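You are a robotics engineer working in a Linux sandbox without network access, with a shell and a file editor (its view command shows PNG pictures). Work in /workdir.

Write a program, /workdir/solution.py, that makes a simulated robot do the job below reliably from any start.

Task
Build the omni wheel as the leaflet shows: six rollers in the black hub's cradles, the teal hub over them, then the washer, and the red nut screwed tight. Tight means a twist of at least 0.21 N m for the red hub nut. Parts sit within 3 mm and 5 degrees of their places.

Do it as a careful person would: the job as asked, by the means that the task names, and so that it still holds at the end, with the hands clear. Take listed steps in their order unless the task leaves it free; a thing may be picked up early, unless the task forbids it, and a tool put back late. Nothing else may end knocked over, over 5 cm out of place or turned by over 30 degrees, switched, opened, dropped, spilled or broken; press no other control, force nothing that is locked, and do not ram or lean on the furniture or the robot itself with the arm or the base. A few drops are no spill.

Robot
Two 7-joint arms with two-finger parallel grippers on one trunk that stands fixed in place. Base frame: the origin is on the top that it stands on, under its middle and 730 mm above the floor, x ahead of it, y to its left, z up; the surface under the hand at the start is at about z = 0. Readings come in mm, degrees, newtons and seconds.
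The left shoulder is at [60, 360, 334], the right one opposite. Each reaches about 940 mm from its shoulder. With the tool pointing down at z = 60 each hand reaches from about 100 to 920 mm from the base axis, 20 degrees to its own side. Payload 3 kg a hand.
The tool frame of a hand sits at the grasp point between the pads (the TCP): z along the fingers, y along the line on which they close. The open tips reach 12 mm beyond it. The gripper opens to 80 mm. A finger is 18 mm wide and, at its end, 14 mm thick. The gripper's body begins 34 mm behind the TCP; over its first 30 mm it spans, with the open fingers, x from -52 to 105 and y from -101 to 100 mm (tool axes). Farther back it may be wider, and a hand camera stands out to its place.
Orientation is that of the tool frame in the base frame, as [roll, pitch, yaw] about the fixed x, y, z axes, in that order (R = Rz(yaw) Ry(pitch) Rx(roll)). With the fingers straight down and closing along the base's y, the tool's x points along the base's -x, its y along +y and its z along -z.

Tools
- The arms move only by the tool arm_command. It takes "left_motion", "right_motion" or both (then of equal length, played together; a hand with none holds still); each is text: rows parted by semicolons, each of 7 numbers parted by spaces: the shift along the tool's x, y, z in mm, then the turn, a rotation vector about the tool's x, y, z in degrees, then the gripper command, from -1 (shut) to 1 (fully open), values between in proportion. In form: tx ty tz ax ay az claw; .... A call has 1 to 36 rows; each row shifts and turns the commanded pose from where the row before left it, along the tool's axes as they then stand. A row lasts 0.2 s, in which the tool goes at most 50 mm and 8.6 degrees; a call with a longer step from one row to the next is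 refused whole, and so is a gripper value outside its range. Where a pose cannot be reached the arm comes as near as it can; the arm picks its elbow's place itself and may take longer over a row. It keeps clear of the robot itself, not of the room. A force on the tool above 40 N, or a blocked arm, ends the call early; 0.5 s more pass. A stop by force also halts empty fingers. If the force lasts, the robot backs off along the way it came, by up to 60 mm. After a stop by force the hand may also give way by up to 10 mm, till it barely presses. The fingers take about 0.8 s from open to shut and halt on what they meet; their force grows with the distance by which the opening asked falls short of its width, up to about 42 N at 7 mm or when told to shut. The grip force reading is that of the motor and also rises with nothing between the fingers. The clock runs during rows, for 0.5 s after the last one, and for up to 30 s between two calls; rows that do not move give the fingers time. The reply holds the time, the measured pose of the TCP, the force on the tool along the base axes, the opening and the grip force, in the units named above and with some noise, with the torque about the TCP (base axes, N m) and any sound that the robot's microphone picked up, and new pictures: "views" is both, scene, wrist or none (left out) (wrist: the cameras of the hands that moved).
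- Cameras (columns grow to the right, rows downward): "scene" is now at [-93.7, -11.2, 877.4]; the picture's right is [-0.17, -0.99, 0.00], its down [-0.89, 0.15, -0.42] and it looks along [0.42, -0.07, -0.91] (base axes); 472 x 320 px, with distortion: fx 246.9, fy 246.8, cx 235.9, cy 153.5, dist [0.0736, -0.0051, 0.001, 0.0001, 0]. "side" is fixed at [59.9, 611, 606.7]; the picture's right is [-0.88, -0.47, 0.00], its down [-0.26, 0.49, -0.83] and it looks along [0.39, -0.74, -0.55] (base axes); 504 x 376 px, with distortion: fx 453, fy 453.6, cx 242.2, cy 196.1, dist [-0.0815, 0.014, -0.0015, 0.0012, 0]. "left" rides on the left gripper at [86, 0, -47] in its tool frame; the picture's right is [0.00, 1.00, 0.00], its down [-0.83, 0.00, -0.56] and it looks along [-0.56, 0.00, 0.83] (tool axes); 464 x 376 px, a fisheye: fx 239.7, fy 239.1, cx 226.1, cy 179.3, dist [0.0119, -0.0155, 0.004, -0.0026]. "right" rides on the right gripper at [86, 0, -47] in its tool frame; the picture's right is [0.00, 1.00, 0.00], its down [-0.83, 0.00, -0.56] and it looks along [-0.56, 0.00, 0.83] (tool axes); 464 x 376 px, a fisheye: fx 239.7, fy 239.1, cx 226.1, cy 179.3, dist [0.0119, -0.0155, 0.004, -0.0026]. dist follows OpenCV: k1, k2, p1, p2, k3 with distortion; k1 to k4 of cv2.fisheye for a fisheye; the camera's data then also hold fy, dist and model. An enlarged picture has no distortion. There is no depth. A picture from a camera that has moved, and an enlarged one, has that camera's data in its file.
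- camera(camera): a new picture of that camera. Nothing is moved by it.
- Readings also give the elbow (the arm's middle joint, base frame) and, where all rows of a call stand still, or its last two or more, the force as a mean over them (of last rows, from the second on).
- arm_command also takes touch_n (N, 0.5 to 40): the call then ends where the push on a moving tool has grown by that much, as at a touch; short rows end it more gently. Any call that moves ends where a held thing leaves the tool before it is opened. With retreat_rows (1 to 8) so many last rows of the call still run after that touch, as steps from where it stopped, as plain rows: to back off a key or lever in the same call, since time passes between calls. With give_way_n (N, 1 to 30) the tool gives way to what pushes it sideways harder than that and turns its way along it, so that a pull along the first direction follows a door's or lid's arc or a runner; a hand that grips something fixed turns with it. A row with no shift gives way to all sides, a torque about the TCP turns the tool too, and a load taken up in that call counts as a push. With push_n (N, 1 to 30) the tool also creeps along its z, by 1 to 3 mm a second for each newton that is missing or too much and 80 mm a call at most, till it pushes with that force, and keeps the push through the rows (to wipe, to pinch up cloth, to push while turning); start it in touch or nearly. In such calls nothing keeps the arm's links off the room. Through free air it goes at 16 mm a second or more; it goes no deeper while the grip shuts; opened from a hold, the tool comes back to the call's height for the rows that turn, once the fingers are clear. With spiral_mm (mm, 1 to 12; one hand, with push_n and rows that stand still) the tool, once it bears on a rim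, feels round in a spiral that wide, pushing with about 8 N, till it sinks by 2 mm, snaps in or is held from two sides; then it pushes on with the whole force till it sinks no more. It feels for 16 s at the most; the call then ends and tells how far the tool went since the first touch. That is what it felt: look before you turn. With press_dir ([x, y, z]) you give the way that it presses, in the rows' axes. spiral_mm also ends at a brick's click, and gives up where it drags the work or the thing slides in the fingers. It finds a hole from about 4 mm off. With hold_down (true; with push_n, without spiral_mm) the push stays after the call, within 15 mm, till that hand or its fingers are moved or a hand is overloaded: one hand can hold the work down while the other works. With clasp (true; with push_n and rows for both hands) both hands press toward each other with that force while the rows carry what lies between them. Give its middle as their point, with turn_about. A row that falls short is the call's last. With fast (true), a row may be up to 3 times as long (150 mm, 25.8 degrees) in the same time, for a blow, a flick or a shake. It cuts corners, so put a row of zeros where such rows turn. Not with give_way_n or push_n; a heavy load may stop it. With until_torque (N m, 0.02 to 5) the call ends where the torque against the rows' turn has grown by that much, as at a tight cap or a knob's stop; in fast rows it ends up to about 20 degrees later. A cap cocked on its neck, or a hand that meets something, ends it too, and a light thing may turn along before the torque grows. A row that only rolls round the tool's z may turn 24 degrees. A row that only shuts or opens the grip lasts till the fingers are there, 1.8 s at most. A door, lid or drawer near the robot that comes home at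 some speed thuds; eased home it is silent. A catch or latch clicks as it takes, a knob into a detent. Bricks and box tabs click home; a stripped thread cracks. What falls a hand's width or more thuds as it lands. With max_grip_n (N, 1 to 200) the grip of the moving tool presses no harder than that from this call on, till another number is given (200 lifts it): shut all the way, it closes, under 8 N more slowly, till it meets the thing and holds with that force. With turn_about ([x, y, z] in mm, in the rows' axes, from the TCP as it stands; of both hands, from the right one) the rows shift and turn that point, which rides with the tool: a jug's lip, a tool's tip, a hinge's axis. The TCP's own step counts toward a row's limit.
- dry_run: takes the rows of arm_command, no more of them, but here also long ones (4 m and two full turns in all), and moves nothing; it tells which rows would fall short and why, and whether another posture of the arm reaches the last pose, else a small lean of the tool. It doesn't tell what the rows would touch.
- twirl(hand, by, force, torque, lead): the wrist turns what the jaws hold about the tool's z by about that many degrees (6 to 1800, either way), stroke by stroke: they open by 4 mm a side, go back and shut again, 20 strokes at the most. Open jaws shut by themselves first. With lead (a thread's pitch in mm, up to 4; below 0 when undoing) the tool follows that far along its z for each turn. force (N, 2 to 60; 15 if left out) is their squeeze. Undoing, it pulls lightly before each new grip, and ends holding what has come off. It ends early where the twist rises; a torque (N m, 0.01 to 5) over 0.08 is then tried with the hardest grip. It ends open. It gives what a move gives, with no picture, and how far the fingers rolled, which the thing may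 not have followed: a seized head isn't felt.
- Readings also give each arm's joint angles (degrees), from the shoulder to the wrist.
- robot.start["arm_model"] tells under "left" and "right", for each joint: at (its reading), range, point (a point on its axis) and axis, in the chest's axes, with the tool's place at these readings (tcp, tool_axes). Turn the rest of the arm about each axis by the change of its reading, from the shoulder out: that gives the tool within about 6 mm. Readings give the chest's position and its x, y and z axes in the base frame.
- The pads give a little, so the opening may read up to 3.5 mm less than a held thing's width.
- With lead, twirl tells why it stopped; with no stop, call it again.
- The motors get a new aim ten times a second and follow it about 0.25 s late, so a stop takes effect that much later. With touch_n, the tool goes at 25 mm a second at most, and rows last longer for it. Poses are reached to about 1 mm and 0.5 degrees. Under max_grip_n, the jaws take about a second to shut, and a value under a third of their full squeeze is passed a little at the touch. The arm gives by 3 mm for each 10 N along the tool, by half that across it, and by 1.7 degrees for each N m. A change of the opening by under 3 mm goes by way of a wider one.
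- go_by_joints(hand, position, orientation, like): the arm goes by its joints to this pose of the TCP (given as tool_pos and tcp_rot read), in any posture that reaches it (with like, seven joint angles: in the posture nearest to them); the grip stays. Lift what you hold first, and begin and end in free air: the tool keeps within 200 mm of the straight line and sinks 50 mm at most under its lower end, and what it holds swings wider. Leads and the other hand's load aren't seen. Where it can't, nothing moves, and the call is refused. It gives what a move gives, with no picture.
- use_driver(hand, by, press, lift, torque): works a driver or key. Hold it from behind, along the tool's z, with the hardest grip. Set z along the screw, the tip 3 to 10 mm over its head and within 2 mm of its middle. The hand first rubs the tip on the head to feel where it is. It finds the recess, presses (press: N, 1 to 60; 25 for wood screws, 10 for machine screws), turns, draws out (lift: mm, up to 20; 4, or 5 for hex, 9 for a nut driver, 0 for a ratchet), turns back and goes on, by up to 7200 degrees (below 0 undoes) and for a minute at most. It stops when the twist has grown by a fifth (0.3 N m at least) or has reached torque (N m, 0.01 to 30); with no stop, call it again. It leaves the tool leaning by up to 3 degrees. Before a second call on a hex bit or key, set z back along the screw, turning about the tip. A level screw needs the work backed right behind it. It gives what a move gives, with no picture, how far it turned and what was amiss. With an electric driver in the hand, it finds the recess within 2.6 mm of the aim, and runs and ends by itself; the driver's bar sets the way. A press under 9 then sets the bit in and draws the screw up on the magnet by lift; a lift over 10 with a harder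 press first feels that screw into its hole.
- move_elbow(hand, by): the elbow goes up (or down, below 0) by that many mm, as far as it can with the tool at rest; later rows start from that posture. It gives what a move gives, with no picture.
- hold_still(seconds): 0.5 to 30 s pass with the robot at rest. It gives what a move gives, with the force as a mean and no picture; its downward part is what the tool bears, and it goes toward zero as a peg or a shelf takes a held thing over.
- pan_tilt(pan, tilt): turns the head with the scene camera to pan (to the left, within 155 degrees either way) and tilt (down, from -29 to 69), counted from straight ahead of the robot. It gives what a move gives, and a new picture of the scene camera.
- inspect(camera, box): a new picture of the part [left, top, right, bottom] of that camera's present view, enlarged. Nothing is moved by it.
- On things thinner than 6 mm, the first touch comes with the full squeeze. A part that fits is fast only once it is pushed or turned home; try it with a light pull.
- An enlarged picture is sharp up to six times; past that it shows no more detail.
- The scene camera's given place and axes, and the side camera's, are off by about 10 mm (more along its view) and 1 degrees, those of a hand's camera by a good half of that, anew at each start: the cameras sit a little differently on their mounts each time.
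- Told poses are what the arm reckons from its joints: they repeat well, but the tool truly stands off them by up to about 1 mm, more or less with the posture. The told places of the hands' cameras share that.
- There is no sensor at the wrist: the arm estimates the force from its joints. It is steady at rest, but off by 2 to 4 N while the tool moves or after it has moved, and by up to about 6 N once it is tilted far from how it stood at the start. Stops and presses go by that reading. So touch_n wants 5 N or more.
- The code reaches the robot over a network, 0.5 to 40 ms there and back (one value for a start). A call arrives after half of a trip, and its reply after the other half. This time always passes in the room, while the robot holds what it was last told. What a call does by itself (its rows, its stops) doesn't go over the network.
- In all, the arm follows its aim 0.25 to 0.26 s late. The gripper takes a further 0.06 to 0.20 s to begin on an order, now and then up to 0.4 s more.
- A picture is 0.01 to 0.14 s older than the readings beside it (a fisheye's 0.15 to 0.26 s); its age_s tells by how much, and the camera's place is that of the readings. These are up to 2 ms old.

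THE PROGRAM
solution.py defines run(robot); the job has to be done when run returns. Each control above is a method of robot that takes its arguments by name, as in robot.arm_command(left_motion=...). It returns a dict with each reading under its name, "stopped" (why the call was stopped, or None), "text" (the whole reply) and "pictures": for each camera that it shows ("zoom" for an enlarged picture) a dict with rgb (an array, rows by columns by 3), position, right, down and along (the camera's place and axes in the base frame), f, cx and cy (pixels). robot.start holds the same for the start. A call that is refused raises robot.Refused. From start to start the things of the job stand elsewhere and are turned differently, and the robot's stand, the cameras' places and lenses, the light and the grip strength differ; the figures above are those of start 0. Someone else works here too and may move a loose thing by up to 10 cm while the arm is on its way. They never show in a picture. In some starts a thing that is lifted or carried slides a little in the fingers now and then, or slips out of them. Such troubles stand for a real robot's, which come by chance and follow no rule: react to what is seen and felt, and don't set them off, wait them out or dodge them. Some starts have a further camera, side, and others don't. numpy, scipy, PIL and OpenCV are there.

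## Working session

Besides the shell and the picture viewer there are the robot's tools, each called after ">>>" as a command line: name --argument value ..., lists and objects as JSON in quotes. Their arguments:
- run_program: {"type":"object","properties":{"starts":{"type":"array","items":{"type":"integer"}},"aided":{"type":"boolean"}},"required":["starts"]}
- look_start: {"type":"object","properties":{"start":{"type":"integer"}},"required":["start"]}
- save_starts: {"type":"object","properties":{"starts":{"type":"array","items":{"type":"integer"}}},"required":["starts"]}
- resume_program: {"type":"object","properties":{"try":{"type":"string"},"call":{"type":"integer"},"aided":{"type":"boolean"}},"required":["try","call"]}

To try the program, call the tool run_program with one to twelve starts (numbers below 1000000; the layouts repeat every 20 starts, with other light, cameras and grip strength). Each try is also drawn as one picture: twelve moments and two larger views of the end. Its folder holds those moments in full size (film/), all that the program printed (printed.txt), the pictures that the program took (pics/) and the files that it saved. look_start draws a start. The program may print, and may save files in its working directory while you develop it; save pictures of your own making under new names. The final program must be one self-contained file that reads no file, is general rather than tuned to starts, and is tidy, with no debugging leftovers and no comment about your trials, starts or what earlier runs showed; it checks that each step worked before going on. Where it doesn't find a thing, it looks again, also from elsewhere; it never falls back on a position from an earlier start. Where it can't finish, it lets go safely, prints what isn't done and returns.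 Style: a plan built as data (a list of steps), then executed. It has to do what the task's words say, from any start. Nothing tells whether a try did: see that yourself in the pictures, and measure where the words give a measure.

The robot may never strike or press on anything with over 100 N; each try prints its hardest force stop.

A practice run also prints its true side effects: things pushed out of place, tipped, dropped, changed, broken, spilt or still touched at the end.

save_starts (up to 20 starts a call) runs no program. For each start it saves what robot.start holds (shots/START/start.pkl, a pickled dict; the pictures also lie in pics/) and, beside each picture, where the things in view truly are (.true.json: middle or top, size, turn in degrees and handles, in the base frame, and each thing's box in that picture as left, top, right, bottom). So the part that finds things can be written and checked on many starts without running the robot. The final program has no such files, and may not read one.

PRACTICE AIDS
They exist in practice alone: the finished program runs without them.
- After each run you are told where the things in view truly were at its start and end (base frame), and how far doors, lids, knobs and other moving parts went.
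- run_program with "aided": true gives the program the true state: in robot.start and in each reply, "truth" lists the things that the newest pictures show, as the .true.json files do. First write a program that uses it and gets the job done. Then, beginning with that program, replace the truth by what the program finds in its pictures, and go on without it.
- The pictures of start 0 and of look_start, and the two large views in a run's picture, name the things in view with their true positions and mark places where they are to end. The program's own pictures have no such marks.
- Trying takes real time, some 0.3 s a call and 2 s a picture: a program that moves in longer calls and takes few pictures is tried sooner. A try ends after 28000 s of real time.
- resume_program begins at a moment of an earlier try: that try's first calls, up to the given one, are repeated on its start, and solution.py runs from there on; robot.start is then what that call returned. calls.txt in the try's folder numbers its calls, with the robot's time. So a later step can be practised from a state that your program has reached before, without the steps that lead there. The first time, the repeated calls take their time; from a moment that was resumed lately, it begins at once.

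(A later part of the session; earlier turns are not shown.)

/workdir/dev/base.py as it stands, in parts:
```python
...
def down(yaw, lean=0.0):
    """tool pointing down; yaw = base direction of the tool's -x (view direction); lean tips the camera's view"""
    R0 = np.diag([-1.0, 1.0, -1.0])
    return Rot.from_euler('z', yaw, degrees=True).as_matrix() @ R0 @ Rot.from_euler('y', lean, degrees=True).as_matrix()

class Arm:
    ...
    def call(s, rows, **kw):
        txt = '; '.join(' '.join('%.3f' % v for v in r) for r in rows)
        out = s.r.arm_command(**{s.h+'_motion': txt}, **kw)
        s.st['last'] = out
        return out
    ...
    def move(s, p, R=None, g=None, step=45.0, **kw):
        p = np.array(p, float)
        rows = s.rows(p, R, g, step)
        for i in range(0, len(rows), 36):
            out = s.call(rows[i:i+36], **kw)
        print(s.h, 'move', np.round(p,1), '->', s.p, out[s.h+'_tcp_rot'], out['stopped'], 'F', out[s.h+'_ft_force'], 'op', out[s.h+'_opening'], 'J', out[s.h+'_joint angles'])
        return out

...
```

View /workdir/pics/m1.png

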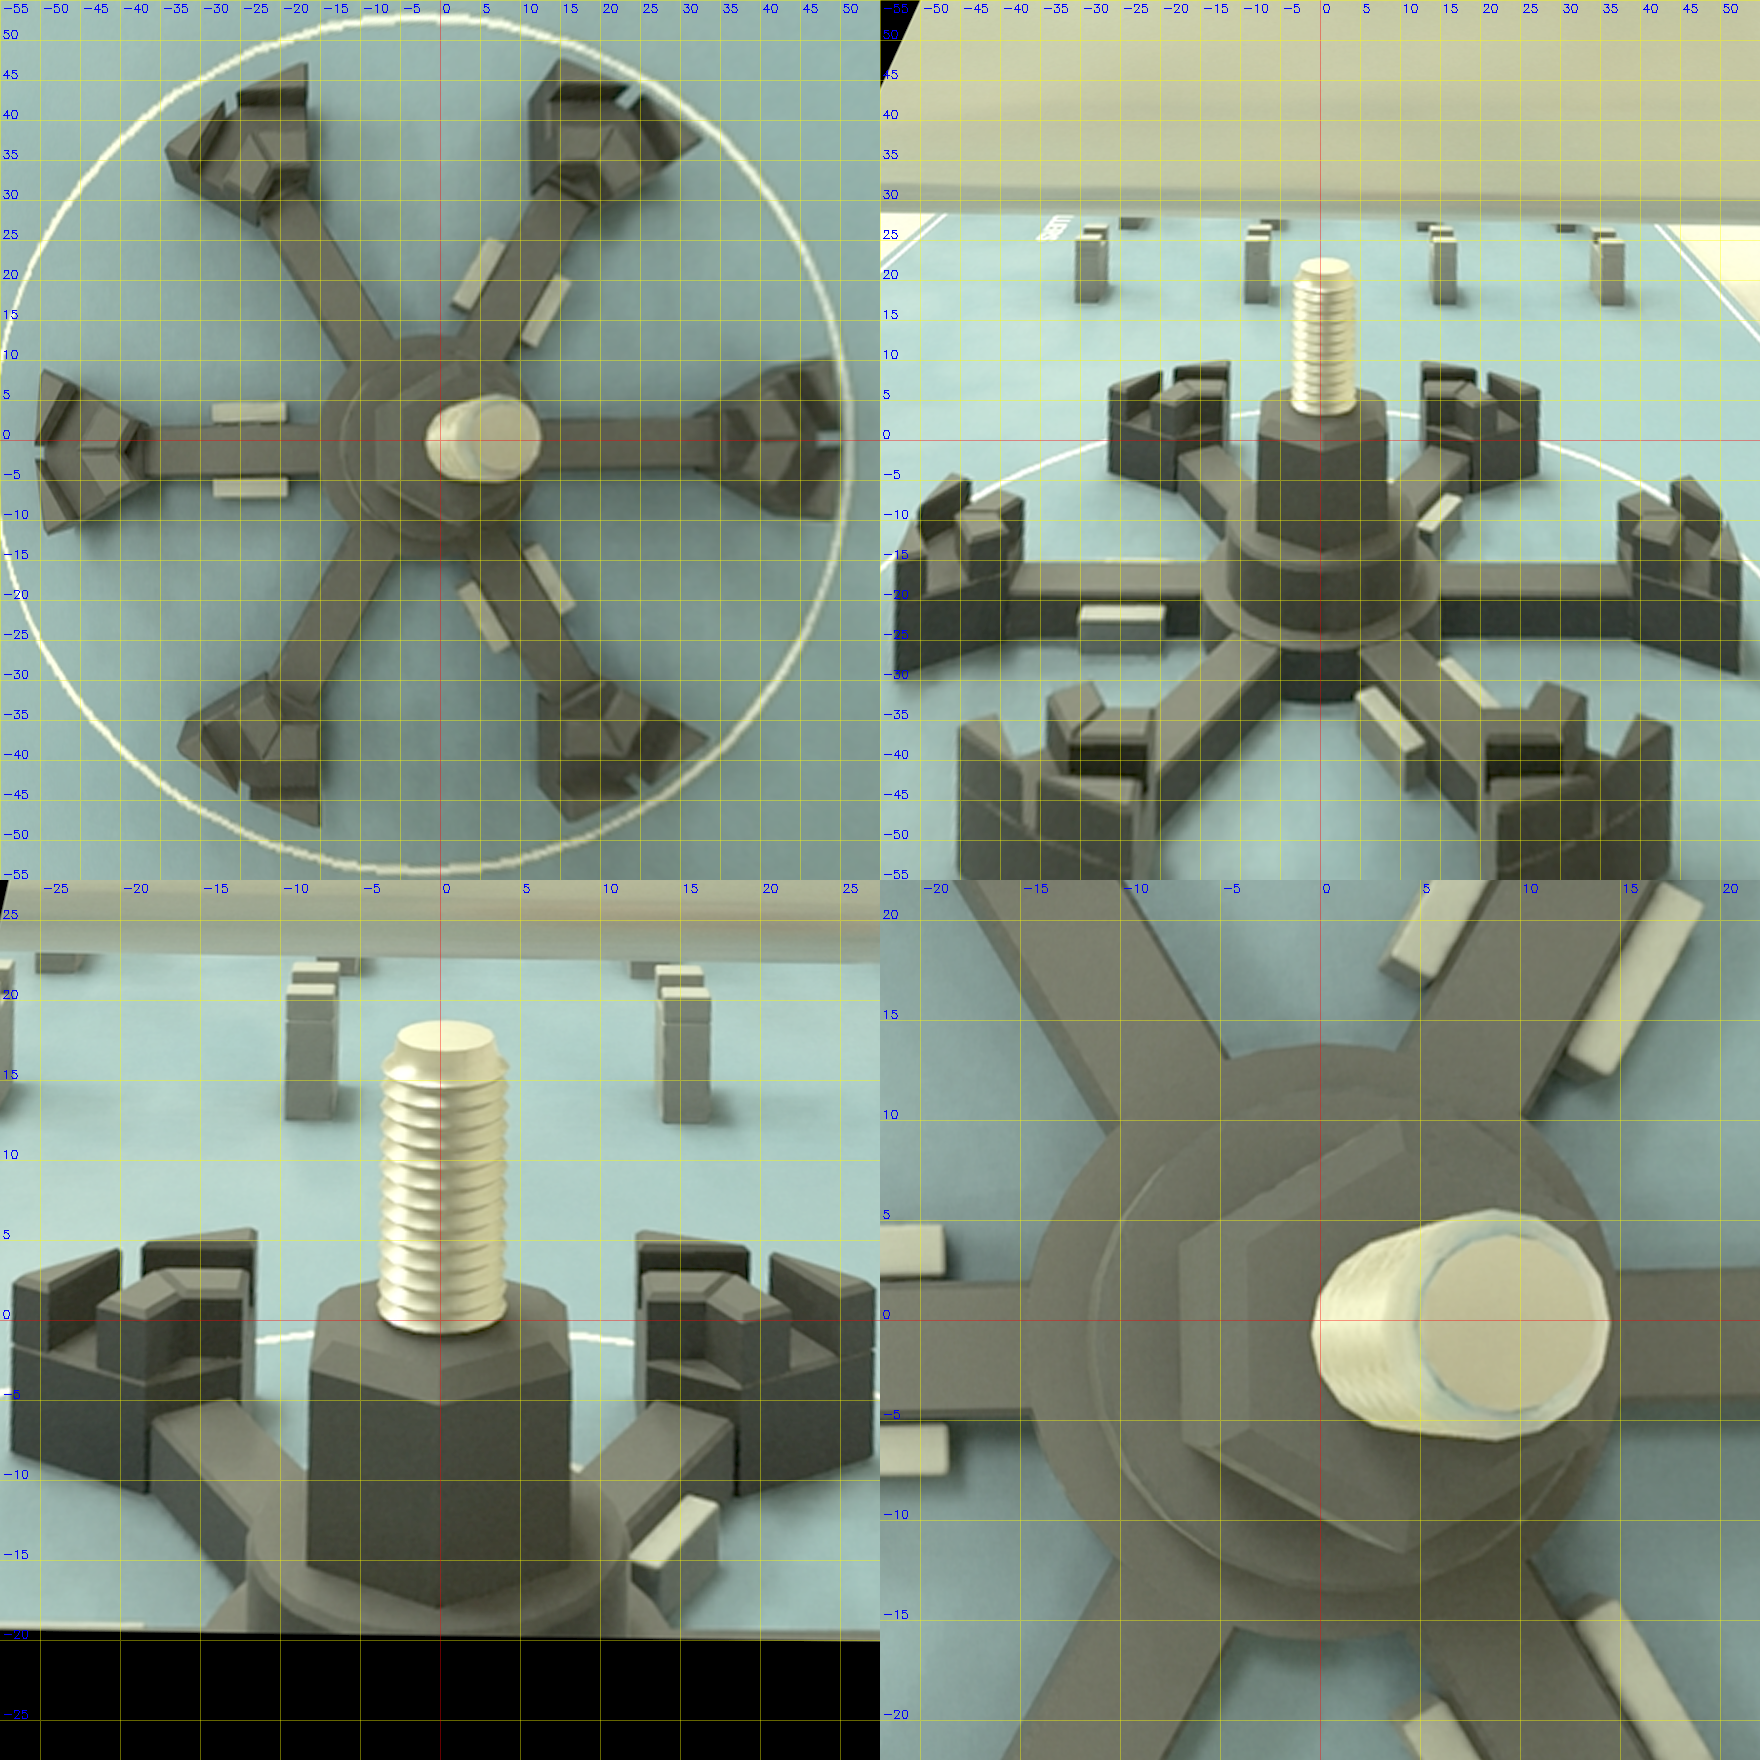

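```bash
cd /workdir; cat dev/base.py > solution.py; cat >> solution.py <<'E'
def run(robot):
    st={'last':robot.start}
    L,R=Arm(robot,'left',st),Arm(robot,'right',st)
    def show(n,o): print(n,o['clock'],o['right_tool_pos'],o['right_tcp_rot'],o['right_ft_force'],o['right_opening'],o['right_grasp_force'],o['stopped'])
    R.move([330,-70,330],down(0))
    R.move([330,-70,120],down(0))
    z=[0]*6+[1]
    for i in range(3): show('zero',R.call([z]*2))
    show('hold',robot.hold_still(seconds=1))
    for i in range(4): show('x+0.3',R.call([[-0.3,0,0,0,0,0,1],z,z]))
    for i in range(4): show('x-0.3',R.call([[0.3,0,0,0,0,0,1],z,z]))
    for i in range(3): show('y+1',R.call([[0,1,0,0,0,0,1],z,z]))
    for i in range(3): show('y-1',R.call([[0,-1,0,0,0,0,1],z,z]))
    for i in range(3): show('z-10',R.call([[0,0,5,0,0,0,1]]*2+[z,z]))
    for i in range(3): show('z+10',R.call([[0,0,-5,0,0,0,1]]*2+[z,z]))
    for i in range(2): show('z-20 slow',R.call([[0,0,1,0,0,0,1]]*20+[z,z]))
    show('z+40',R.call([[0,0,-40,0,0,0,1]]))
    o=robot.go_by_joints(hand='right',position=[400,100,130],orientation=[180,0,120],like=[50,20,0,130,0,30,90]); show('gbj',o); print(o['text']); st['last']=o
    for i in range(2): show('zero',R.call([z]*2))
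    o=robot.go_by_joints(hand='right',position=[330,-70,130],orientation=[180,0,180],like=[47,0,0,155,0,25,47]); show('gbj',o); print(o['right_joint angles']); st['last']=o
    for i in range(2): show('zero',R.call([z]*2))
    for g in (0,-0.3,-0.35,-0.5,-1,0):
        show('g%s'%g,R.call([[0]*6+[g]]))
    print({k:v for k,v in st['last'].items() if k!='text'})
E
```

```text
(no output)
```

>>> run_program --starts '[0]' --aided true

```text
start 0: the program ran to its end; ended at 57 s after 41 calls; force stops 0; side effects: none; picture: runs/006_start0/film.png
truly, at the start (base frame, mm): orange roller middle [452.0, -11.0, 10.0], turned 75.0 degrees; orange roller middle [234.0, 137.0, 18.0], turned -9.0 degrees; orange roller middle [325.0, 146.0, 18.0], turned -109.0 degrees; orange roller middle [340.0, -165.0, 18.0], turned -143.0 degrees; orange roller middle [446.0, 65.0, 10.0], turned -102.0 degrees; orange roller middle [248.0, 185.0, 18.0], turned -130.0 degrees; teal upper hub middle [238.0, -215.0, 16.0], turned -8.0 degrees; steel hub washer middle [368.0, -315.0, 19.0], turned -90.0 degrees; red hub nut middle [426.0, -98.0, 12.0], turned -119.0 degrees; leaflet middle [586.0, -72.0, 133.0], turned -92.0 degrees; black lower hub middle [328.0, -70.0, 31.0], turned -90.0 degrees; omni wheel kit board middle [320.0, -70.0, 12.0], turned -90.0 degrees; orange club t-shirt middle [586.0, -500.0, 39.0], its own corners (two of the hem, then the upper outer ends) [[667.0, -505.0, 6.0], [591.0, -523.0, 5.0], [570.0, -402.0, 5.0], [647.0, -573.0, 7.0]], the middle of its top edge [494.0, -447.0, 6.0], 17% lying open; gray shirt tote middle [595.0, -490.0, 43.0], turned 90.0 degrees
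truly, at the end (base frame, mm): orange roller middle [452.0, -11.0, 10.0], turned 75.0 degrees; orange roller middle [234.0, 137.0, 18.0], turned -9.0 degrees; orange roller middle [325.0, 146.0, 18.0], turned -109.0 degrees; orange roller middle [340.0, -165.0, 18.0], turned -143.0 degrees; orange roller middle [446.0, 65.0, 10.0], turned -102.0 degrees; orange roller middle [248.0, 185.0, 18.0], turned -130.0 degrees; teal upper hub middle [238.0, -215.0, 16.0], turned -8.0 degrees; steel hub washer middle [368.0, -315.0, 19.0], turned -90.0 degrees; red hub nut middle [426.0, -98.0, 12.0], turned -119.0 degrees; black lower hub middle [328.0, -70.0, 31.0], turned -90.0 degrees; omni wheel kit board middle [320.0, -70.0, 12.0], turned -90.0 degrees; leaflet middle [586.0, -72.0, 133.0], turned -92.0 degrees
ean force': [-0.95, 1.27, 0.39], 'left_wrist_torque': [-0.04, -0.09, 0.02], 'left_opening': 79.9, 'left_grasp_force': 0.0, 'left_joint angles': [16.0, -13.0, 7.4, 130.3, 1.9, 62.6, 22.5], 'left_elbow': [65.0, 347.1, 660.0], 'right_tool_pos': [330.3, -70.0, 129.5], 'right_tcp_rot': [-179.9, 0.0, 180.0], 'right_ft_force': [0.3, 0.6, -0.7], 'right_mean force': [0.28, 0.53, -0.59], 'right_wrist_torque': [0.02, 0.16, -0.02], 'right_opening': 40.0, 'right_grasp_force': 0.0, 'right_joint angles': [54.9, -1.4, -8.0, 157.0, -0.5, 24.5, 47.4], 'right_elbow': [112.0, -306.1, 652.1], "right joints allow a turn about the tool's z of": [70.0, -250.0], 'chest position': [-0.1, 0.0, 334.0], 'chest axes': [[1.0, 0.0, 0.0], [0.0, 1.0, 0.0], [0.0, 0.0, 1.0]], 'head pan, tilt': [-9.5, 64.9], 'truth': [{'name': 'orange roller', 'centre': [452.0, -11.0, 10.0], 'size': [39.0, 19.0, 19.0], 'yaw': 75.0, 'tilt': 4, 'foot_top_z': [-1.0, 21.0]}, {'name': 'orange roller', 'centre': [234.0,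 137.0, 18.0], 'size': [39.0, 19.0, 19.0], 'yaw': -9.0, 'tilt': 4, 'foot_top_z': [7.0, 29.0]}, {'name': 'orange roller', 'centre': [325.0, 146.0, 18.0], 'size': [39.0, 19.0, 19.0], 'yaw': -109.0, 'tilt': 4, 'foot_top_z': [7.0, 29.0]}, {'name': 'orange roller', 'centre': [340.0, -165.0, 18.0], 'size': [39.0, 19.0, 19.0], 'yaw': -143.0, 'tilt': 4, 'foot_top_z': [7.0, 29.0]}, {'name': 'orange roller', 'centre': [446.0, 65.0, 10.0], 'size': [39.0, 19.0, 19.0], 'yaw': -102.0, 'tilt': 4, 'foot_top_z': [-1.0, 21.0]}, {'name': 'orange roller', 'centre': [248.0, 185.0, 18.0], 'size': [39.0, 19.0, 19.0], 'yaw': -130.0, 'tilt': 4, 'foot_top_z': [7.0, 29.0]}, {'name': 'teal upper hub', 'centre': [238.0, -215.0, 16.0], 'size': [96.0, 102.0, 15.0], 'yaw': -8.0, 'tilt': 0, 'foot_top_z': [8.0, 23.0]}, {'name': 'steel hub washer', 'centre': [368.0, -315.0, 19.0], 'size': [28.0, 28.0, 3.0], 'yaw': -90.0, 'tilt': 0, 'foot_top_z': [17.0, 20.0]}, {'name': 'red hub nut', 'centre': [426.0, -98.0, 12.0], 'size': [28.0, 28.0, 13.0], 'yaw': -119.0, 'tilt': 40, 'foot_top_z': [-6.0, 29.0]}, {'name': 'black lower hub', 'centre': [328.0, -70.0, 31.0], 'size': [96.0, 102.0, 45.0], 'yaw': -90.0, 'tilt': 0, 'foot_top_z': [8.0, 53.0]}, {'name': 'omni wheel kit board', 'centre': [320.0, -70.0, 12.0], 'size': [580.0, 200.0, 24.0], 'yaw': -90.0, 'tilt': 0, 'foot_top_z': [0.0, 24.0]}, {'name': 'leaflet', 'centre': [586.0, -72.0, 133.0], 'size': [420.0, 193.0, 265.0], 'yaw': -92.0, 'tilt': 0, 'foot_top_z': [0.0, 265.0]}], 'pictures': {}}
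```

```bash
cd /workdir; cut -c1-700 runs/006_start0/printed.txt
```

```text
right move [330. -70. 330.] -> [329.5 -70.  329.9] [-179.9, 0.1, -180.0] None F [0.5, -0.6, -0.4] op 79.9 J [19.4, -29.4, 25.7, 145.5, 13.8, 62.1, 35.6]
right move [330. -70. 120.] -> [329.7 -69.3 120.7] [-179.9, 0.0, -180.0] None F [0.6, -0.1, 1.5] op 79.9 J [13.3, 0.3, 33.8, 156.9, -0.4, 22.9, 47.5]
zero 4.1 [329.8, -69.5, 120.4] [180.0, 0.0, -180.0] [0.6, -0.5, 1.3] 79.9 0.0 None
zero 5.0 [329.8, -69.5, 120.4] [180.0, 0.0, -180.0] [0.6, -0.4, 1.3] 79.9 0.0 None
zero 6.0 [329.8, -69.5, 120.4] [180.0, 0.0, -180.0] [0.6, -0.4, 1.3] 79.9 0.0 None
hold 7.5 [329.8, -69.5, 120.4] [180.0, 0.0, -180.0] [0.5, -0.4, 1.3] 79.9 0.1 None
x+0.3 8.6 [329.8, -69.5, 120.4] [180.0, 0.0, -180.0] [0.4, -0.5, 1.4] 79.9 0.1 None
x+0.3 9.7 [330.7, -69.7, 120.3] [180.0, 0.0, -180.0] [0.1, -0.7, 1.1] 79.9 0.0 None
x+0.3 10.8 [330.7, -69.7, 120.3] [180.0, 0.0, -180.0] [0.3, -0.8, 1.0] 79.9 0.1 None
x+0.3 12.0 [330.7, -69.7, 120.3] [180.0, 0.0, -180.0] [0.3, -0.9, 1.0] 79.9 0.0 None
x-0.3 13.1 [330.7, -69.7, 120.3] [180.0, 0.0, -180.0] [0.3, -1.0, 1.1] 79.9 0.0 None
x-0.3 14.2 [330.7, -69.7, 120.3] [180.0, 0.0, -180.0] [0.4, -0.9, 1.0] 79.9 0.0 None
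x-0.3 15.3 [330.7, -69.7, 120.3] [180.0, 0.0, -180.0] [0.4, -0.9, 0.9] 79.9 0.2 None
x-0.3 16.4 [329.6, -69.5, 120.2] [180.0, 0.0, -180.0] [0.6, -1.9, 0.9] 79.9 0.2 None
y+1 17.6 [330.0, -68.4, 120.2] [180.0, 0.0, -180.0] [-0.1, -2.2, 0.3] 79.9 0.1 None
y+1 18.7 [329.9, -67.5, 120.3] [180.0, 0.0, -180.0] [-0.3, -2.5, -0.4] 79.9 0.1 None
y+1 19.8 [330.3, -66.6, 120.5] [180.0, 0.0, -180.0] [-0.3, -2.4, -0.7] 79.9 0.1 None
y-1 20.9 [330.1, -67.5, 120.4] [180.0, 0.0, -180.0] [-0.4, -2.3, -1.0] 79.9 0.0 None
y-1 22.0 [329.9, -68.3, 120.4] [180.0, 0.0, -180.0] [-0.3, -1.7, -1.2] 79.9 0.1 None
y-1 23.2 [329.8, -69.3, 120.1] [180.0, 0.0, -180.0] [0.3, -0.8, -1.2] 79.9 0.0 None
z-10 24.5 [329.6, -69.4, 110.3] [180.0, 0.0, -180.0] [0.7, -1.1, 0.2] 79.9 0.0 None
z-10 25.8 [329.4, -69.3, 100.3] [180.0, 0.0, -180.0] [0.7, -0.1, -0.3] 79.9 0.0 None
z-10 27.1 [329.4, -69.6, 90.2] [180.0, 0.0, -180.0] [0.4, 0.0, 0.2] 79.9 0.1 None
z+10 28.4 [329.7, -69.9, 100.0] [180.0, 0.0, -180.0] [0.6, 0.7, -1.4] 79.9 0.0 None
z+10 29.8 [330.0, -69.6, 110.1] [180.0, 0.0, -180.0] [0.5, -0.2, -1.5] 79.9 0.0 None
z+10 31.1 [329.7, -69.7, 119.8] [180.0, 0.0, -180.0] [0.5, 0.3, -0.9] 79.9 0.1 None
z-20 slow 36.0 [329.7, -69.4, 99.8] [180.0, 0.0, -180.0] [-0.3, -1.3, 0.2] 79.9 0.0 None
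z-20 slow 40.9 [329.5, -69.8, 80.0] [180.0, 0.0, -180.0] [-0.4, 0.0, 0.4] 79.9 0.1 None
z+40 41.6 [329.9, -69.7, 120.3] [179.9, 0.0, -180.0] [0.2, -0.1, -1.5] 79.9 0.0 None
gbj 43.9 [400.1, 100.0, 129.6] [-179.8, 0.1, 119.7] [-0.4, 0.2, -1.0] 79.9 0.1 None
clock: 43.9
left_tool_pos: [496.0, 167.2, 349.8]
left_tcp_rot: [180.0, 0.0, -179.9]
left_ft_force: [-0.7, 1.1, 1.5]
left_wrist_torque: [-0.08, -0.11, 0.07]
left_opening: 79.9
left_grasp_force: 0.1
left_joint angles: [16.0, -13.0, 7.4, 130.3, 1.9, 62.6, 22.5]
left_elbow: [65.0, 347.1, 660.0]
right_tool_pos: [400.1, 100.0, 129.6]
right_tcp_rot: [-179.8, 0.1, 119.7]
right_ft_force: [-0.4, 0.2, -1.0]
right_wrist_torque: [0.02, -0.01, -0.07]
right_opening: 79.9
right_grasp_force: 0.1
right_joint angles: [65.5, 21.8, -11.9, 122.5, 7.5, 36.6, 108.6]
right_elbow: [155.0, -192.0, 597.9]
chest position: [-0.1, 0.0, 334.0]
chest axes: [[1.0, 0.0001, 0.0], [-0.0001, 1.0, 0.0], [0.0, 0.0, 1.0]]
head pan, tilt: [-9.5, 64.9]
zero 44.8 [400.1, 99.8, 129.7] [-179.9, 0.0, 119.9] [-0.4, 0.0, -1.3] 79.9 0.0 None
zero 45.7 [400.1, 99.8, 129.7] [-179.9, 0.0, 119.9] [-0.3, -0.1, -1.3] 79.9 0.0 None
gbj 47.9 [330.3, -70.2, 129.8] [-180.0, 0.0, -179.9] [0.2, 1.1, -1.3] 79.9 0.0 None
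[54.9, -1.5, -8.0, 157.0, -0.5, 24.5, 47.3]
zero 48.8 [330.2, -70.0, 129.7] [-179.9, 0.0, 180.0] [0.2, 0.7, -1.3] 79.9 0.1 None
zero 49.7 [330.2, -70.0, 129.7] [-179.9, 0.0, 180.0] [0.2, 0.6, -1.3] 79.9 0.0 None
g0 50.8 [330.3, -70.0, 129.7] [-179.9, 0.0, 180.0] [0.1, 0.5, -1.1] 40.0 0.0 None
g-0.3 51.8 [330.3, -70.0, 129.6] [-179.9, 0.0, 180.0] [0.1, 0.5, -1.0] 28.0 0.0 None
g-0.35 53.0 [330.3, -70.0, 129.6] [-179.9, 0.0, 180.0] [0.2, 0.4, -0.7] 26.0 0.0 None
g-0.5 54.4 [330.3, -70.0, 129.5] [-179.9, 0.0, 180.0] [0.2, 0.5, -0.7] 20.0 0.1 None
g-1 55.3 [330.3, -70.0, 129.5] [-179.9, 0.0, 180.0] [0.3, 0.6, -0.7] 0.0 32.6 None
g0 56.6 [330.3, -70.0, 129.5] [-179.9, 0.0, 180.0] [0.3, 0.6, -0.7] 40.0 0.0 None
{'stopped': None, 'clock': 56.6, 'left_tool_pos': [496.1, 167.0, 349.8], 'left_tcp_rot': [180.0, 0.0, -179.9], 'left_ft_force': [-1.2, 1.3, 0.7], 'left_mean force': [-0.95, 1.27, 0.39], 'left_wrist_torque': [-0.04, -0.09, 0.02], 'left_opening': 79.9, 'left_grasp_force': 0.0, 'left_joint angles': [16.0, -13.0, 7.4, 130.3, 1.9, 62.6, 22.5], 'left_elbow': [65.0, 347.1, 660.0], 'right_tool_pos': [330.3, -70.0, 129.5], 'right_tcp_rot': [-179.9, 0.0, 180.0], 'right_ft_force': [0.3, 0.6, -0.7], 'right_mean force': [0.28, 0.53, -0.59], 'right_wrist_torque': [0.02, 0.16, -0.02], 'right_opening': 40.0, 'right_grasp_force': 0.0, 'right_joint angles': [54.9, -1.4, -8.0, 157.0, -0.5, 24.5, 47.4], 'right_
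```

```bash
cd /workdir; mkdir -p src; cat > src/a_geom.py <<'E'
import itertools
import math

import cv2
import numpy as np
from scipy.ndimage import map_coordinates
from scipy.optimize import least_squares
from scipy.spatial.transform import Rotation

UP = np.array([0.0, 0.0, 1.0])
BOARD_TOP = 8.0
RING_RADIUS = 60.0


# ---------------------------------------------------------------- poses

def pose(place=(0, 0, 0), axes=None):
    T = np.eye(4)
    T[:3, 3] = place
    if axes is not None:
        T[:3, :3] = axes
    return T


def turn(axis, degrees):
    return pose(axes=Rotation.from_euler(axis, degrees, degrees=True).as_matrix())


def nudge(v):
    """The pose made of a shift (mm) and a rotation vector (degrees)."""
    return pose(v[:3], Rotation.from_rotvec(np.radians(v[3:6])).as_matrix())


def rotvec(T):
    return np.degrees(Rotation.from_matrix(T[:3, :3]).as_rotvec())


def inv(T):
    return pose(-T[:3, :3].T @ T[:3, 3], T[:3, :3].T)


def apply(T, points):
    return np.asarray(points, float) @ T[:3, :3].T + T[:3, 3]


def norm(v):
    return np.linalg.norm(v, axis=-1)


def unit(v):
    return v / (norm(v)[..., None] + 1e-12)


def wrap(degrees, period=360.0):
    return (degrees + period / 2) % period - period / 2


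def angle(u, v):
    return math.degrees(math.acos(np.clip(unit(u) @ unit(v), -1, 1)))


def bearing(v):
    return math.degrees(math.atan2(v[1], v[0]))


def downward(place, yaw):
    """The tool pointing straight down, its camera looking along the bearing yaw."""
    return pose(place) @ turn('z', yaw) @ turn('y', 180)


def raised(T, by):
    return pose(UP * by) @ T


def circle(radius, z=0.0, count=36):
    a = np.arange(count) * 2 * np.pi / count
    return np.c_[radius * np.cos(a), radius * np.sin(a), np.full(count, z)]


class Setback(Exception):
    """A step did not work; looking again and retrying may cure it."""


# ---------------------------------------------------------------- pictures

class View:
    """A picture with its camera. mount corrects the camera's told pose."""

    def __init__(self, picture, mount=np.eye(4)):
        self.rgb = picture['rgb']
        axes = np.column_stack([picture[k] for k in ('right', 'down', 'along')])
        self.told = pose(picture['position'], Rotation.from_matrix(axes).as_matrix())
        self.pose = self.told @ mount
        self.focal = np.array([picture['f'], picture.get('fy', picture['f'])])
        self.middle = np.array([picture['cx'], picture['cy']])
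        self.fisheye = picture.get('model') == 'fisheye'
        self.dist = np.array(picture.get('dist', np.zeros(5)), float)

    @property
    def eye(self):
        return self.pose[:3, 3]

    def _bend(self, t):
        terms = self.dist[:4] if self.fisheye else self.dist[:2]
        return 1 + sum(k * t ** (2 * i + 2) for i, k in enumerate(terms))

    def project(self, points):
        q = apply(inv(self.pose), points)
        side = np.hypot(q[..., 0], q[..., 1]) + 1e-9
        off = np.minimum(np.arctan2(side, q[..., 2]), 1.3)
        t = off if self.fisheye else np.tan(off)
        return q[..., :2] * (t * self._bend(t) / side)[..., None] * self.focal + self.middle

    def rays(self, pixels):
        a = (np.asarray(pixels, float) - self.middle) / self.focal
        r = norm(a) + 1e-9
        t = r
        for _ in range(6):
            t = r / self._bend(t)
        off = t if self.fisheye else np.arctan(t)
        local = np.concatenate([a * (np.sin(off) / r)[..., None], np.cos(off)[..., None]], -1)
        return local @ self.pose[:3, :3].T

    def at_height(self, pixels, z):
        d = self.rays(pixels)
        return self.eye + d * ((z - self.eye[2]) / np.minimum(d[..., 2:], -0.05))

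    def shows(self, pixels, border=2):
        h, w = self.rgb.shape[:2]
        return np.all((pixels >= border) & (pixels <= np.array([w, h]) - 1 - border), axis=-1)

    def sample(self, image, pixels):
        """Values of an image of this view at fractional pixels; 0 outside it."""
        if image.ndim == 3:
            return np.stack([self.sample(image[..., c], pixels) for c in range(image.shape[2])], -1)
        return map_coordinates(image.astype(np.float32), [pixels[..., 1], pixels[..., 0]], order=1)

    def from_above(self, image, middle, half, cell):
        """The image laid on the level plane through middle, and each cell's place."""
        steps = np.arange(-half, half + cell / 2, cell)
        y, x = np.meshgrid(steps, steps)
        places = np.stack([x, y, 0 * x], -1) + middle
        return self.sample(image, self.project(places)), places


def blueness(rgb):
    c = cv2.GaussianBlur(rgb.astype(np.float32), (0, 0), 1.0) + 4
    return np.log(c[..., 2] / c[..., 0])


def find_board(view):
    """Rough middle and yaw of the blue kit board, or None."""
    blue, places = view.from_above(blueness(view.rgb) + 10, np.array([350, 0, BOARD_TOP]), 650, 4.0)
    seen = blue > 5
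    if not seen.any():
        return None
    mask = (blue > np.median(blue[seen]) + 0.33).astype(np.uint8)
    mask = cv2.morphologyEx(mask, cv2.MORPH_OPEN, np.ones((5, 5), np.uint8))
    count, labels, stats, _ = cv2.connectedComponentsWithStats(mask)
    if count < 2 or stats[1:, 4].max() * 16 < 50000:
        return None
    points = places[labels == 1 + stats[1:, 4].argmax()][:, :2]
    middle, size, yaw = cv2.minAreaRect(points.astype(np.float32))
    yaw = wrap(yaw + (90 if size[0] > size[1] else 0), 180)
    return pose([*middle, 0]) @ turn('z', yaw)


def thin_lines(view, width):
    """How much brighter each pixel is than its surround, for lines under width pixels."""
    red = cv2.GaussianBlur(view.rgb[..., 0].astype(np.float32), (0, 0), 0.6)
    size = 2 * int(width) + 3
    floor = cv2.morphologyEx(red, cv2.MORPH_OPEN, np.ones((size, size), np.uint8))
    return (red - floor) / (floor + 20)


def search_ring(view, guess, reach):
    """Rough middle of the white ring within reach of guess."""
    scale = view.focal[0] / norm(guess - view.eye)
    lines = np.clip(thin_lines(view, 1.5 * scale), 0, 0.3)
    flat, places = view.from_above(lines, guess, reach + 70, 1.0)
    steps = np.arange(-70, 71.0)
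    distance = np.hypot(*np.meshgrid(steps, steps))
    best = (-1.0, guess)
    for radius in RING_RADIUS * np.arange(0.9, 1.11, 0.02):
        off = distance - radius
        stencil = np.exp(-off ** 2 / 3) - 0.5 * np.exp(-off ** 2 / 12)
        score = cv2.matchTemplate(flat, stencil.astype(np.float32), cv2.TM_CCORR)
        i, j = np.unravel_index(score.argmax(), score.shape)
        if score[i, j] > best[0]:
            ahead = places[i + 70, j + 70] - view.eye
            best = (score[i, j], view.eye + ahead * RING_RADIUS / radius)
    return best[1]


def fit_ring(view, guess, tilt=2.0, widths=(5.0, 2.5, 1.5)):
    """Pose of the white ring near the point guess, or None. tilt: doubt about its level (degrees)."""
    scale = view.focal[0] / norm(guess - view.eye)
    lines = thin_lines(view, 1.5 * scale)
    x = np.zeros(5)

    def ring(v):
        return pose(guess) @ nudge([*v, 0])

    def misses(v):
        T = inv(ring(v))
        eye, d = apply(T, view.eye), rays @ T[:3, :3].T
        return np.r_[(norm((eye - d * eye[2] / d[:, 2:])[:, :2]) - RING_RADIUS) / 0.15, v[3:] / tilt]

    for width in widths:
        radii = RING_RADIUS + np.arange(-width, width + 0.01, 0.1)
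        pixels = view.project(apply(ring(x), circle(1, count=180)[:, None] * radii[:, None]))
        profile = view.sample(lines, pixels)
        peak, where = profile.max(1), profile.argmax(1)
        weight = np.clip(profile - peak[:, None] / 2, 0, None)
        weight *= np.abs(np.arange(len(radii)) - where[:, None]) < 12
        good = ((peak > 0.12) & view.shows(pixels).all(1)
                & (weight[:, 0] == 0) & (weight[:, -1] == 0))
        if good.sum() < 40:
            return None
        weight, pixels = weight[good], pixels[good]
        rays = view.rays((pixels * weight[..., None]).sum(1) / weight.sum(1)[:, None])
        x = least_squares(misses, x, loss='cauchy', f_scale=width).x
    close = np.abs(misses(x)[:-2]) < 2.5
    return ring(x) if close.sum() >= 45 else None
E
cat > src/b_hand.py <<'E'


# ---------------------------------------------------------------- the hands

SIDES = {'left': 1, 'right': -1}
CAMERA_ON_TOOL = pose([86, 0, -47]) @ turn('y', -34.21) @ turn('z', 90)


def heading(T):
    """Bearing along which the hand's camera looks."""
    return bearing(-T[:3, 0])


def steps_between(A, B, shift, swing):
    """Evenly spaced poses after A up to B, at most shift mm and swing degrees apart."""
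    way, spin = B[:3, 3] - A[:3, 3], rotvec(inv(A) @ B)
    count = max(1, math.ceil(max(norm(way) / shift, norm(spin) / swing)))
    return [pose(way * s) @ A @ nudge([0, 0, 0, *(spin * s)]) for s in np.arange(1, count + 1) / count]


class Hand:
    """One arm with its gripper and its camera."""

    def __init__(self, robot, name, readings):
        self.robot, self.name, self.readings = robot, name, readings
        self.side = SIDES[name]
        self.shoulder = np.array([60.0, 360.0 * self.side, 334.0])
        self.claw = self.opening / 40 - 1
        self.mount = np.eye(4)
        self.lens = robot.start['pictures'][name]

    def read(self, what):
        return self.readings[f'{self.name}_{what}']

    @property
    def tool(self):
        return pose(self.read('tool_pos'), Rotation.from_euler('xyz', self.read('tcp_rot'), degrees=True).as_matrix())

    @property
    def opening(self):
        return self.read('opening')

    def order(self, control, **arguments):
        reply = getattr(self.robot, control)(**arguments)
        self.readings.update(reply)
        return reply

    def rows(self, poses):
        steps = [inv(A) @ B for A, B in zip([self.tool] + poses, poses)]
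        return [[*S[:3, 3], *rotvec(S), self.claw] for S in steps]

    def motion(self, rows):
        return {f'{self.name}_motion': '; '.join(' '.join(f'{v:.3f}' for v in row) for row in rows)}

    def play(self, rows, **options):
        """Runs the rows; tells why they were stopped, or None."""
        for i in range(0, len(rows), 36):
            stopped = self.order('arm_command', **self.motion(rows[i:i + 36]), **options)['stopped']
            if stopped:
                return stopped
        return None

    def rest(self, count=2):
        return [[0] * 6 + [self.claw]] * count

    def follow(self, path, pace=40.0, **options):
        """Moves through the poses of path; tells why it was stopped, or None."""
        poses = [self.tool]
        for T in path:
            poses += steps_between(poses[-1], T, pace, 8.0)
        return self.play(self.rows(poses[1:]) + self.rest(), **options)

    def view(self):
        return View(self.robot.camera(camera=self.name)['pictures'][self.name], self.mount)

    def zoom(self, points):
        """An enlarged picture that takes in the given points."""
        camera = View(self.lens)
        camera.pose = self.tool @ CAMERA_ON_TOOL @ self.mount
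        pixels = camera.project(points)
        size = np.array(camera.rgb.shape[1::-1])
        middle, half = (pixels.max(0) + pixels.min(0)) / 2, max(np.ptp(pixels, axis=0).max() / 2, 38)
        low, high = np.clip(middle - half, 0, size - 40), np.clip(middle + half, 40, size)
        reply = self.robot.inspect(camera=self.name, box=[int(v) for v in (*low, *high)])
        return View(reply['pictures']['zoom'], self.mount)
E
cat > dev/harness.py <<'E'


# ---- practice harness
import pickle, time as _time, traceback
class _Tap:
    def __init__(s, robot):
        s._r = robot; s.start = robot.start; s.Refused = robot.Refused; s.log = [('start', {}, robot.start)]; s.truth = robot.start.get('truth'); s.note = ''
    def __getattr__(s, name):
        f = getattr(s._r, name)
        def call(**kw):
            try:
                o = f(**kw)
            except s.Refused as e:
                s.log.append((name, kw, {'refused': str(e)})); print('   REFUSED', name, e); raise
            s.log.append((name, dict(kw, note=s.note), o))
            if 'truth' in o: s.truth = o['truth']
            if o.get('stopped'): print('   [%d] %s stopped: %s' % (len(s.log) - 1, name, o['stopped']))
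            if name in ('twirl',) or any('sound' in k or 'hear' in k for k in o):
                print('   [%d] %s:' % (len(s.log) - 1, name), ' | '.join(l for l in o['text'].split('\n') if not l.startswith(('left_', 'right_', 'chest', 'head', 'left j', 'right j'))))
            return o
        return call
_run = run
def run(robot):
    t = _Tap(robot); globals()['TAP'] = t
    try:
        _run(t)
    except Exception:
        traceback.print_exc(file=__import__('sys').stdout)
    finally:
        for n, kw, o in t.log:
            for p in o.get('pictures', {}).values():
                if 'rgb' in p and not isinstance(p['rgb'], bytes):
                    p['rgb'] = cv2.imencode('.png', p['rgb'])[1].tobytes()
        pickle.dump(t.log, open('log.pkl', 'wb'))
E
cat > dev/collect1.py <<'E'

def run(robot):
    rd = dict(robot.start)
    hands = [Hand(robot, n, rd) for n in SIDES]
    def park(h):
        P = downward([400, 400*h.side, 480], 0)
        h.follow([raised(h.tool, 400-h.tool[2,3]), P])
    for h in hands: park(h)
    robot.note='head'
    v = View(robot.pan_tilt(pan=0, tilt=64)['pictures']['scene'])
    B = find_board(v); print('board', B[:3,3], bearing(B[:3,0]))
    hub = apply(B, [8,0,8])
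    for h in hands:
        az = bearing(hub - h.shoulder)
        cur = 0
        def go(p, yaw):
            nonlocal cur
            a = h.tool[:3,3]; n = int(abs(yaw-cur)//60)+1
            print(h.name, h.follow([downward(a+(np.array(p)-a)*(k+1)/n, cur+(yaw-cur)*(k+1)/n) for k in range(n)]), h.read('joint angles'))
            cur = yaw
        out = unit(np.r_[(hub-h.shoulder)[:2],0])
        base = hub*[1,1,0] + out*max(0, 380-norm((hub-h.shoulder)[:2]))
        go(base+[0,0,330], 0); robot.note='survey0 '+h.name; h.view()
        go(base+[0,0,330], -90*h.side); robot.note='survey90 '+h.name; h.view()
        for yaw, z, ahead in [(-170,120,0),(-90,110,70),(0,170,0),(0,90,0),(80,120,0)]:
            y = az + yaw*h.side
            go(base+[ahead*math.cos(math.radians(y)),ahead*math.sin(math.radians(y)),z], y)
            robot.note='ring '+h.name; h.zoom(hub+circle(85))
        if DETAIL:
            for c in ([[0,150,8],[0,230,8]] if h.side<0 else [[0,-160,8],[0,-240,8]]):
                P = apply(B,c)
                for yaw in (-20*h.side,-110*h.side):
                    go(h.tool[:3,3]*[1,1,0]+[0,0,150], cur)
                    go(P+[40*math.cos(math.radians(yaw)),40*math.sin(math.radians(yaw)),140], yaw)
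                    robot.note='detail '+h.name; h.zoom(P+circle(95))
            go(base+[0,0,250], 0); robot.note='leaf'; h.zoom(np.array([apply(B,[170,-220,0]),apply(B,[170,220,0]),apply(B,[300,0,200])]))
            go(base+[0,0,250], az-h.side*170); robot.note='pole'; h.view()
        go(base+[0,0,330], 0)
        park(h)
DETAIL=True
E
cat src/a_geom.py src/b_hand.py dev/collect1.py dev/harness.py > solution.py
python3 - <<'E'
import sys,pickle; sys.path.insert(0,'.')
from solution import *
for s in range(20):
    d=pickle.load(open(f'shots/{s}/start.pkl','rb'))
    B=find_board(View(d['pictures']['scene'])); print(s,B[:3,3].round(0),round(bearing(B[:3,0]),1))
h=Hand(type('R',(),{'start':d})(),'right',d)
print((h.tool@CAMERA_ON_TOOL).round(3),View(d['pictures']['right']).told.round(3))
E
```

```text
0 [321. -80.   0.] -0.7
1 [332. -18.   0.] -1.3
2 [300. 113.   0.] 1.0
3 [284. -60.   0.] -0.5
4 [294.  36.   0.] 0.0
5 [332.  38.   0.] 0.0
6 [302.  76.   0.] 0.0
7 [322.  46.   0.] 0.0
8 [342.  50.   0.] 0.0
9 [224.  94.   0.] 0.0
10 [308.  -1.   0.] -1.1
11 [332. -80.   0.] 0.0
12 [257. 122.   0.] -0.7
13 [207. -78.   0.] 0.5
14 [314.  91.   0.] -0.8
15 [304. -54.   0.] 0.0
16 [312. -60.   0.] 0.0
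17 [338. 104.   0.] 0.0
18 [328.  -8.   0.] -0.4
19 [310.  72.   0.] 0.0
[[-3.0000e-03  8.2700e-01  5.6200e-01  4.6950e+02]
 [ 1.0000e+00  4.0000e-03  1.0000e-03 -7.1118e+01]
 [-2.0000e-03  5.6200e-01 -8.2700e-01  3.0990e+02]
 [ 0.0000e+00  0.0000e+00  0.0000e+00  1.0000e+00]] [[-3.000e-03  8.280e-01  5.610e-01  4.694e+02]
 [ 1.000e+00  4.000e-03 -1.000e-03 -7.100e+01]
 [-3.000e-03  5.610e-01 -8.280e-01  3.108e+02]
 [ 0.000e+00  0.000e+00  0.000e+00  1.000e+00]]
```

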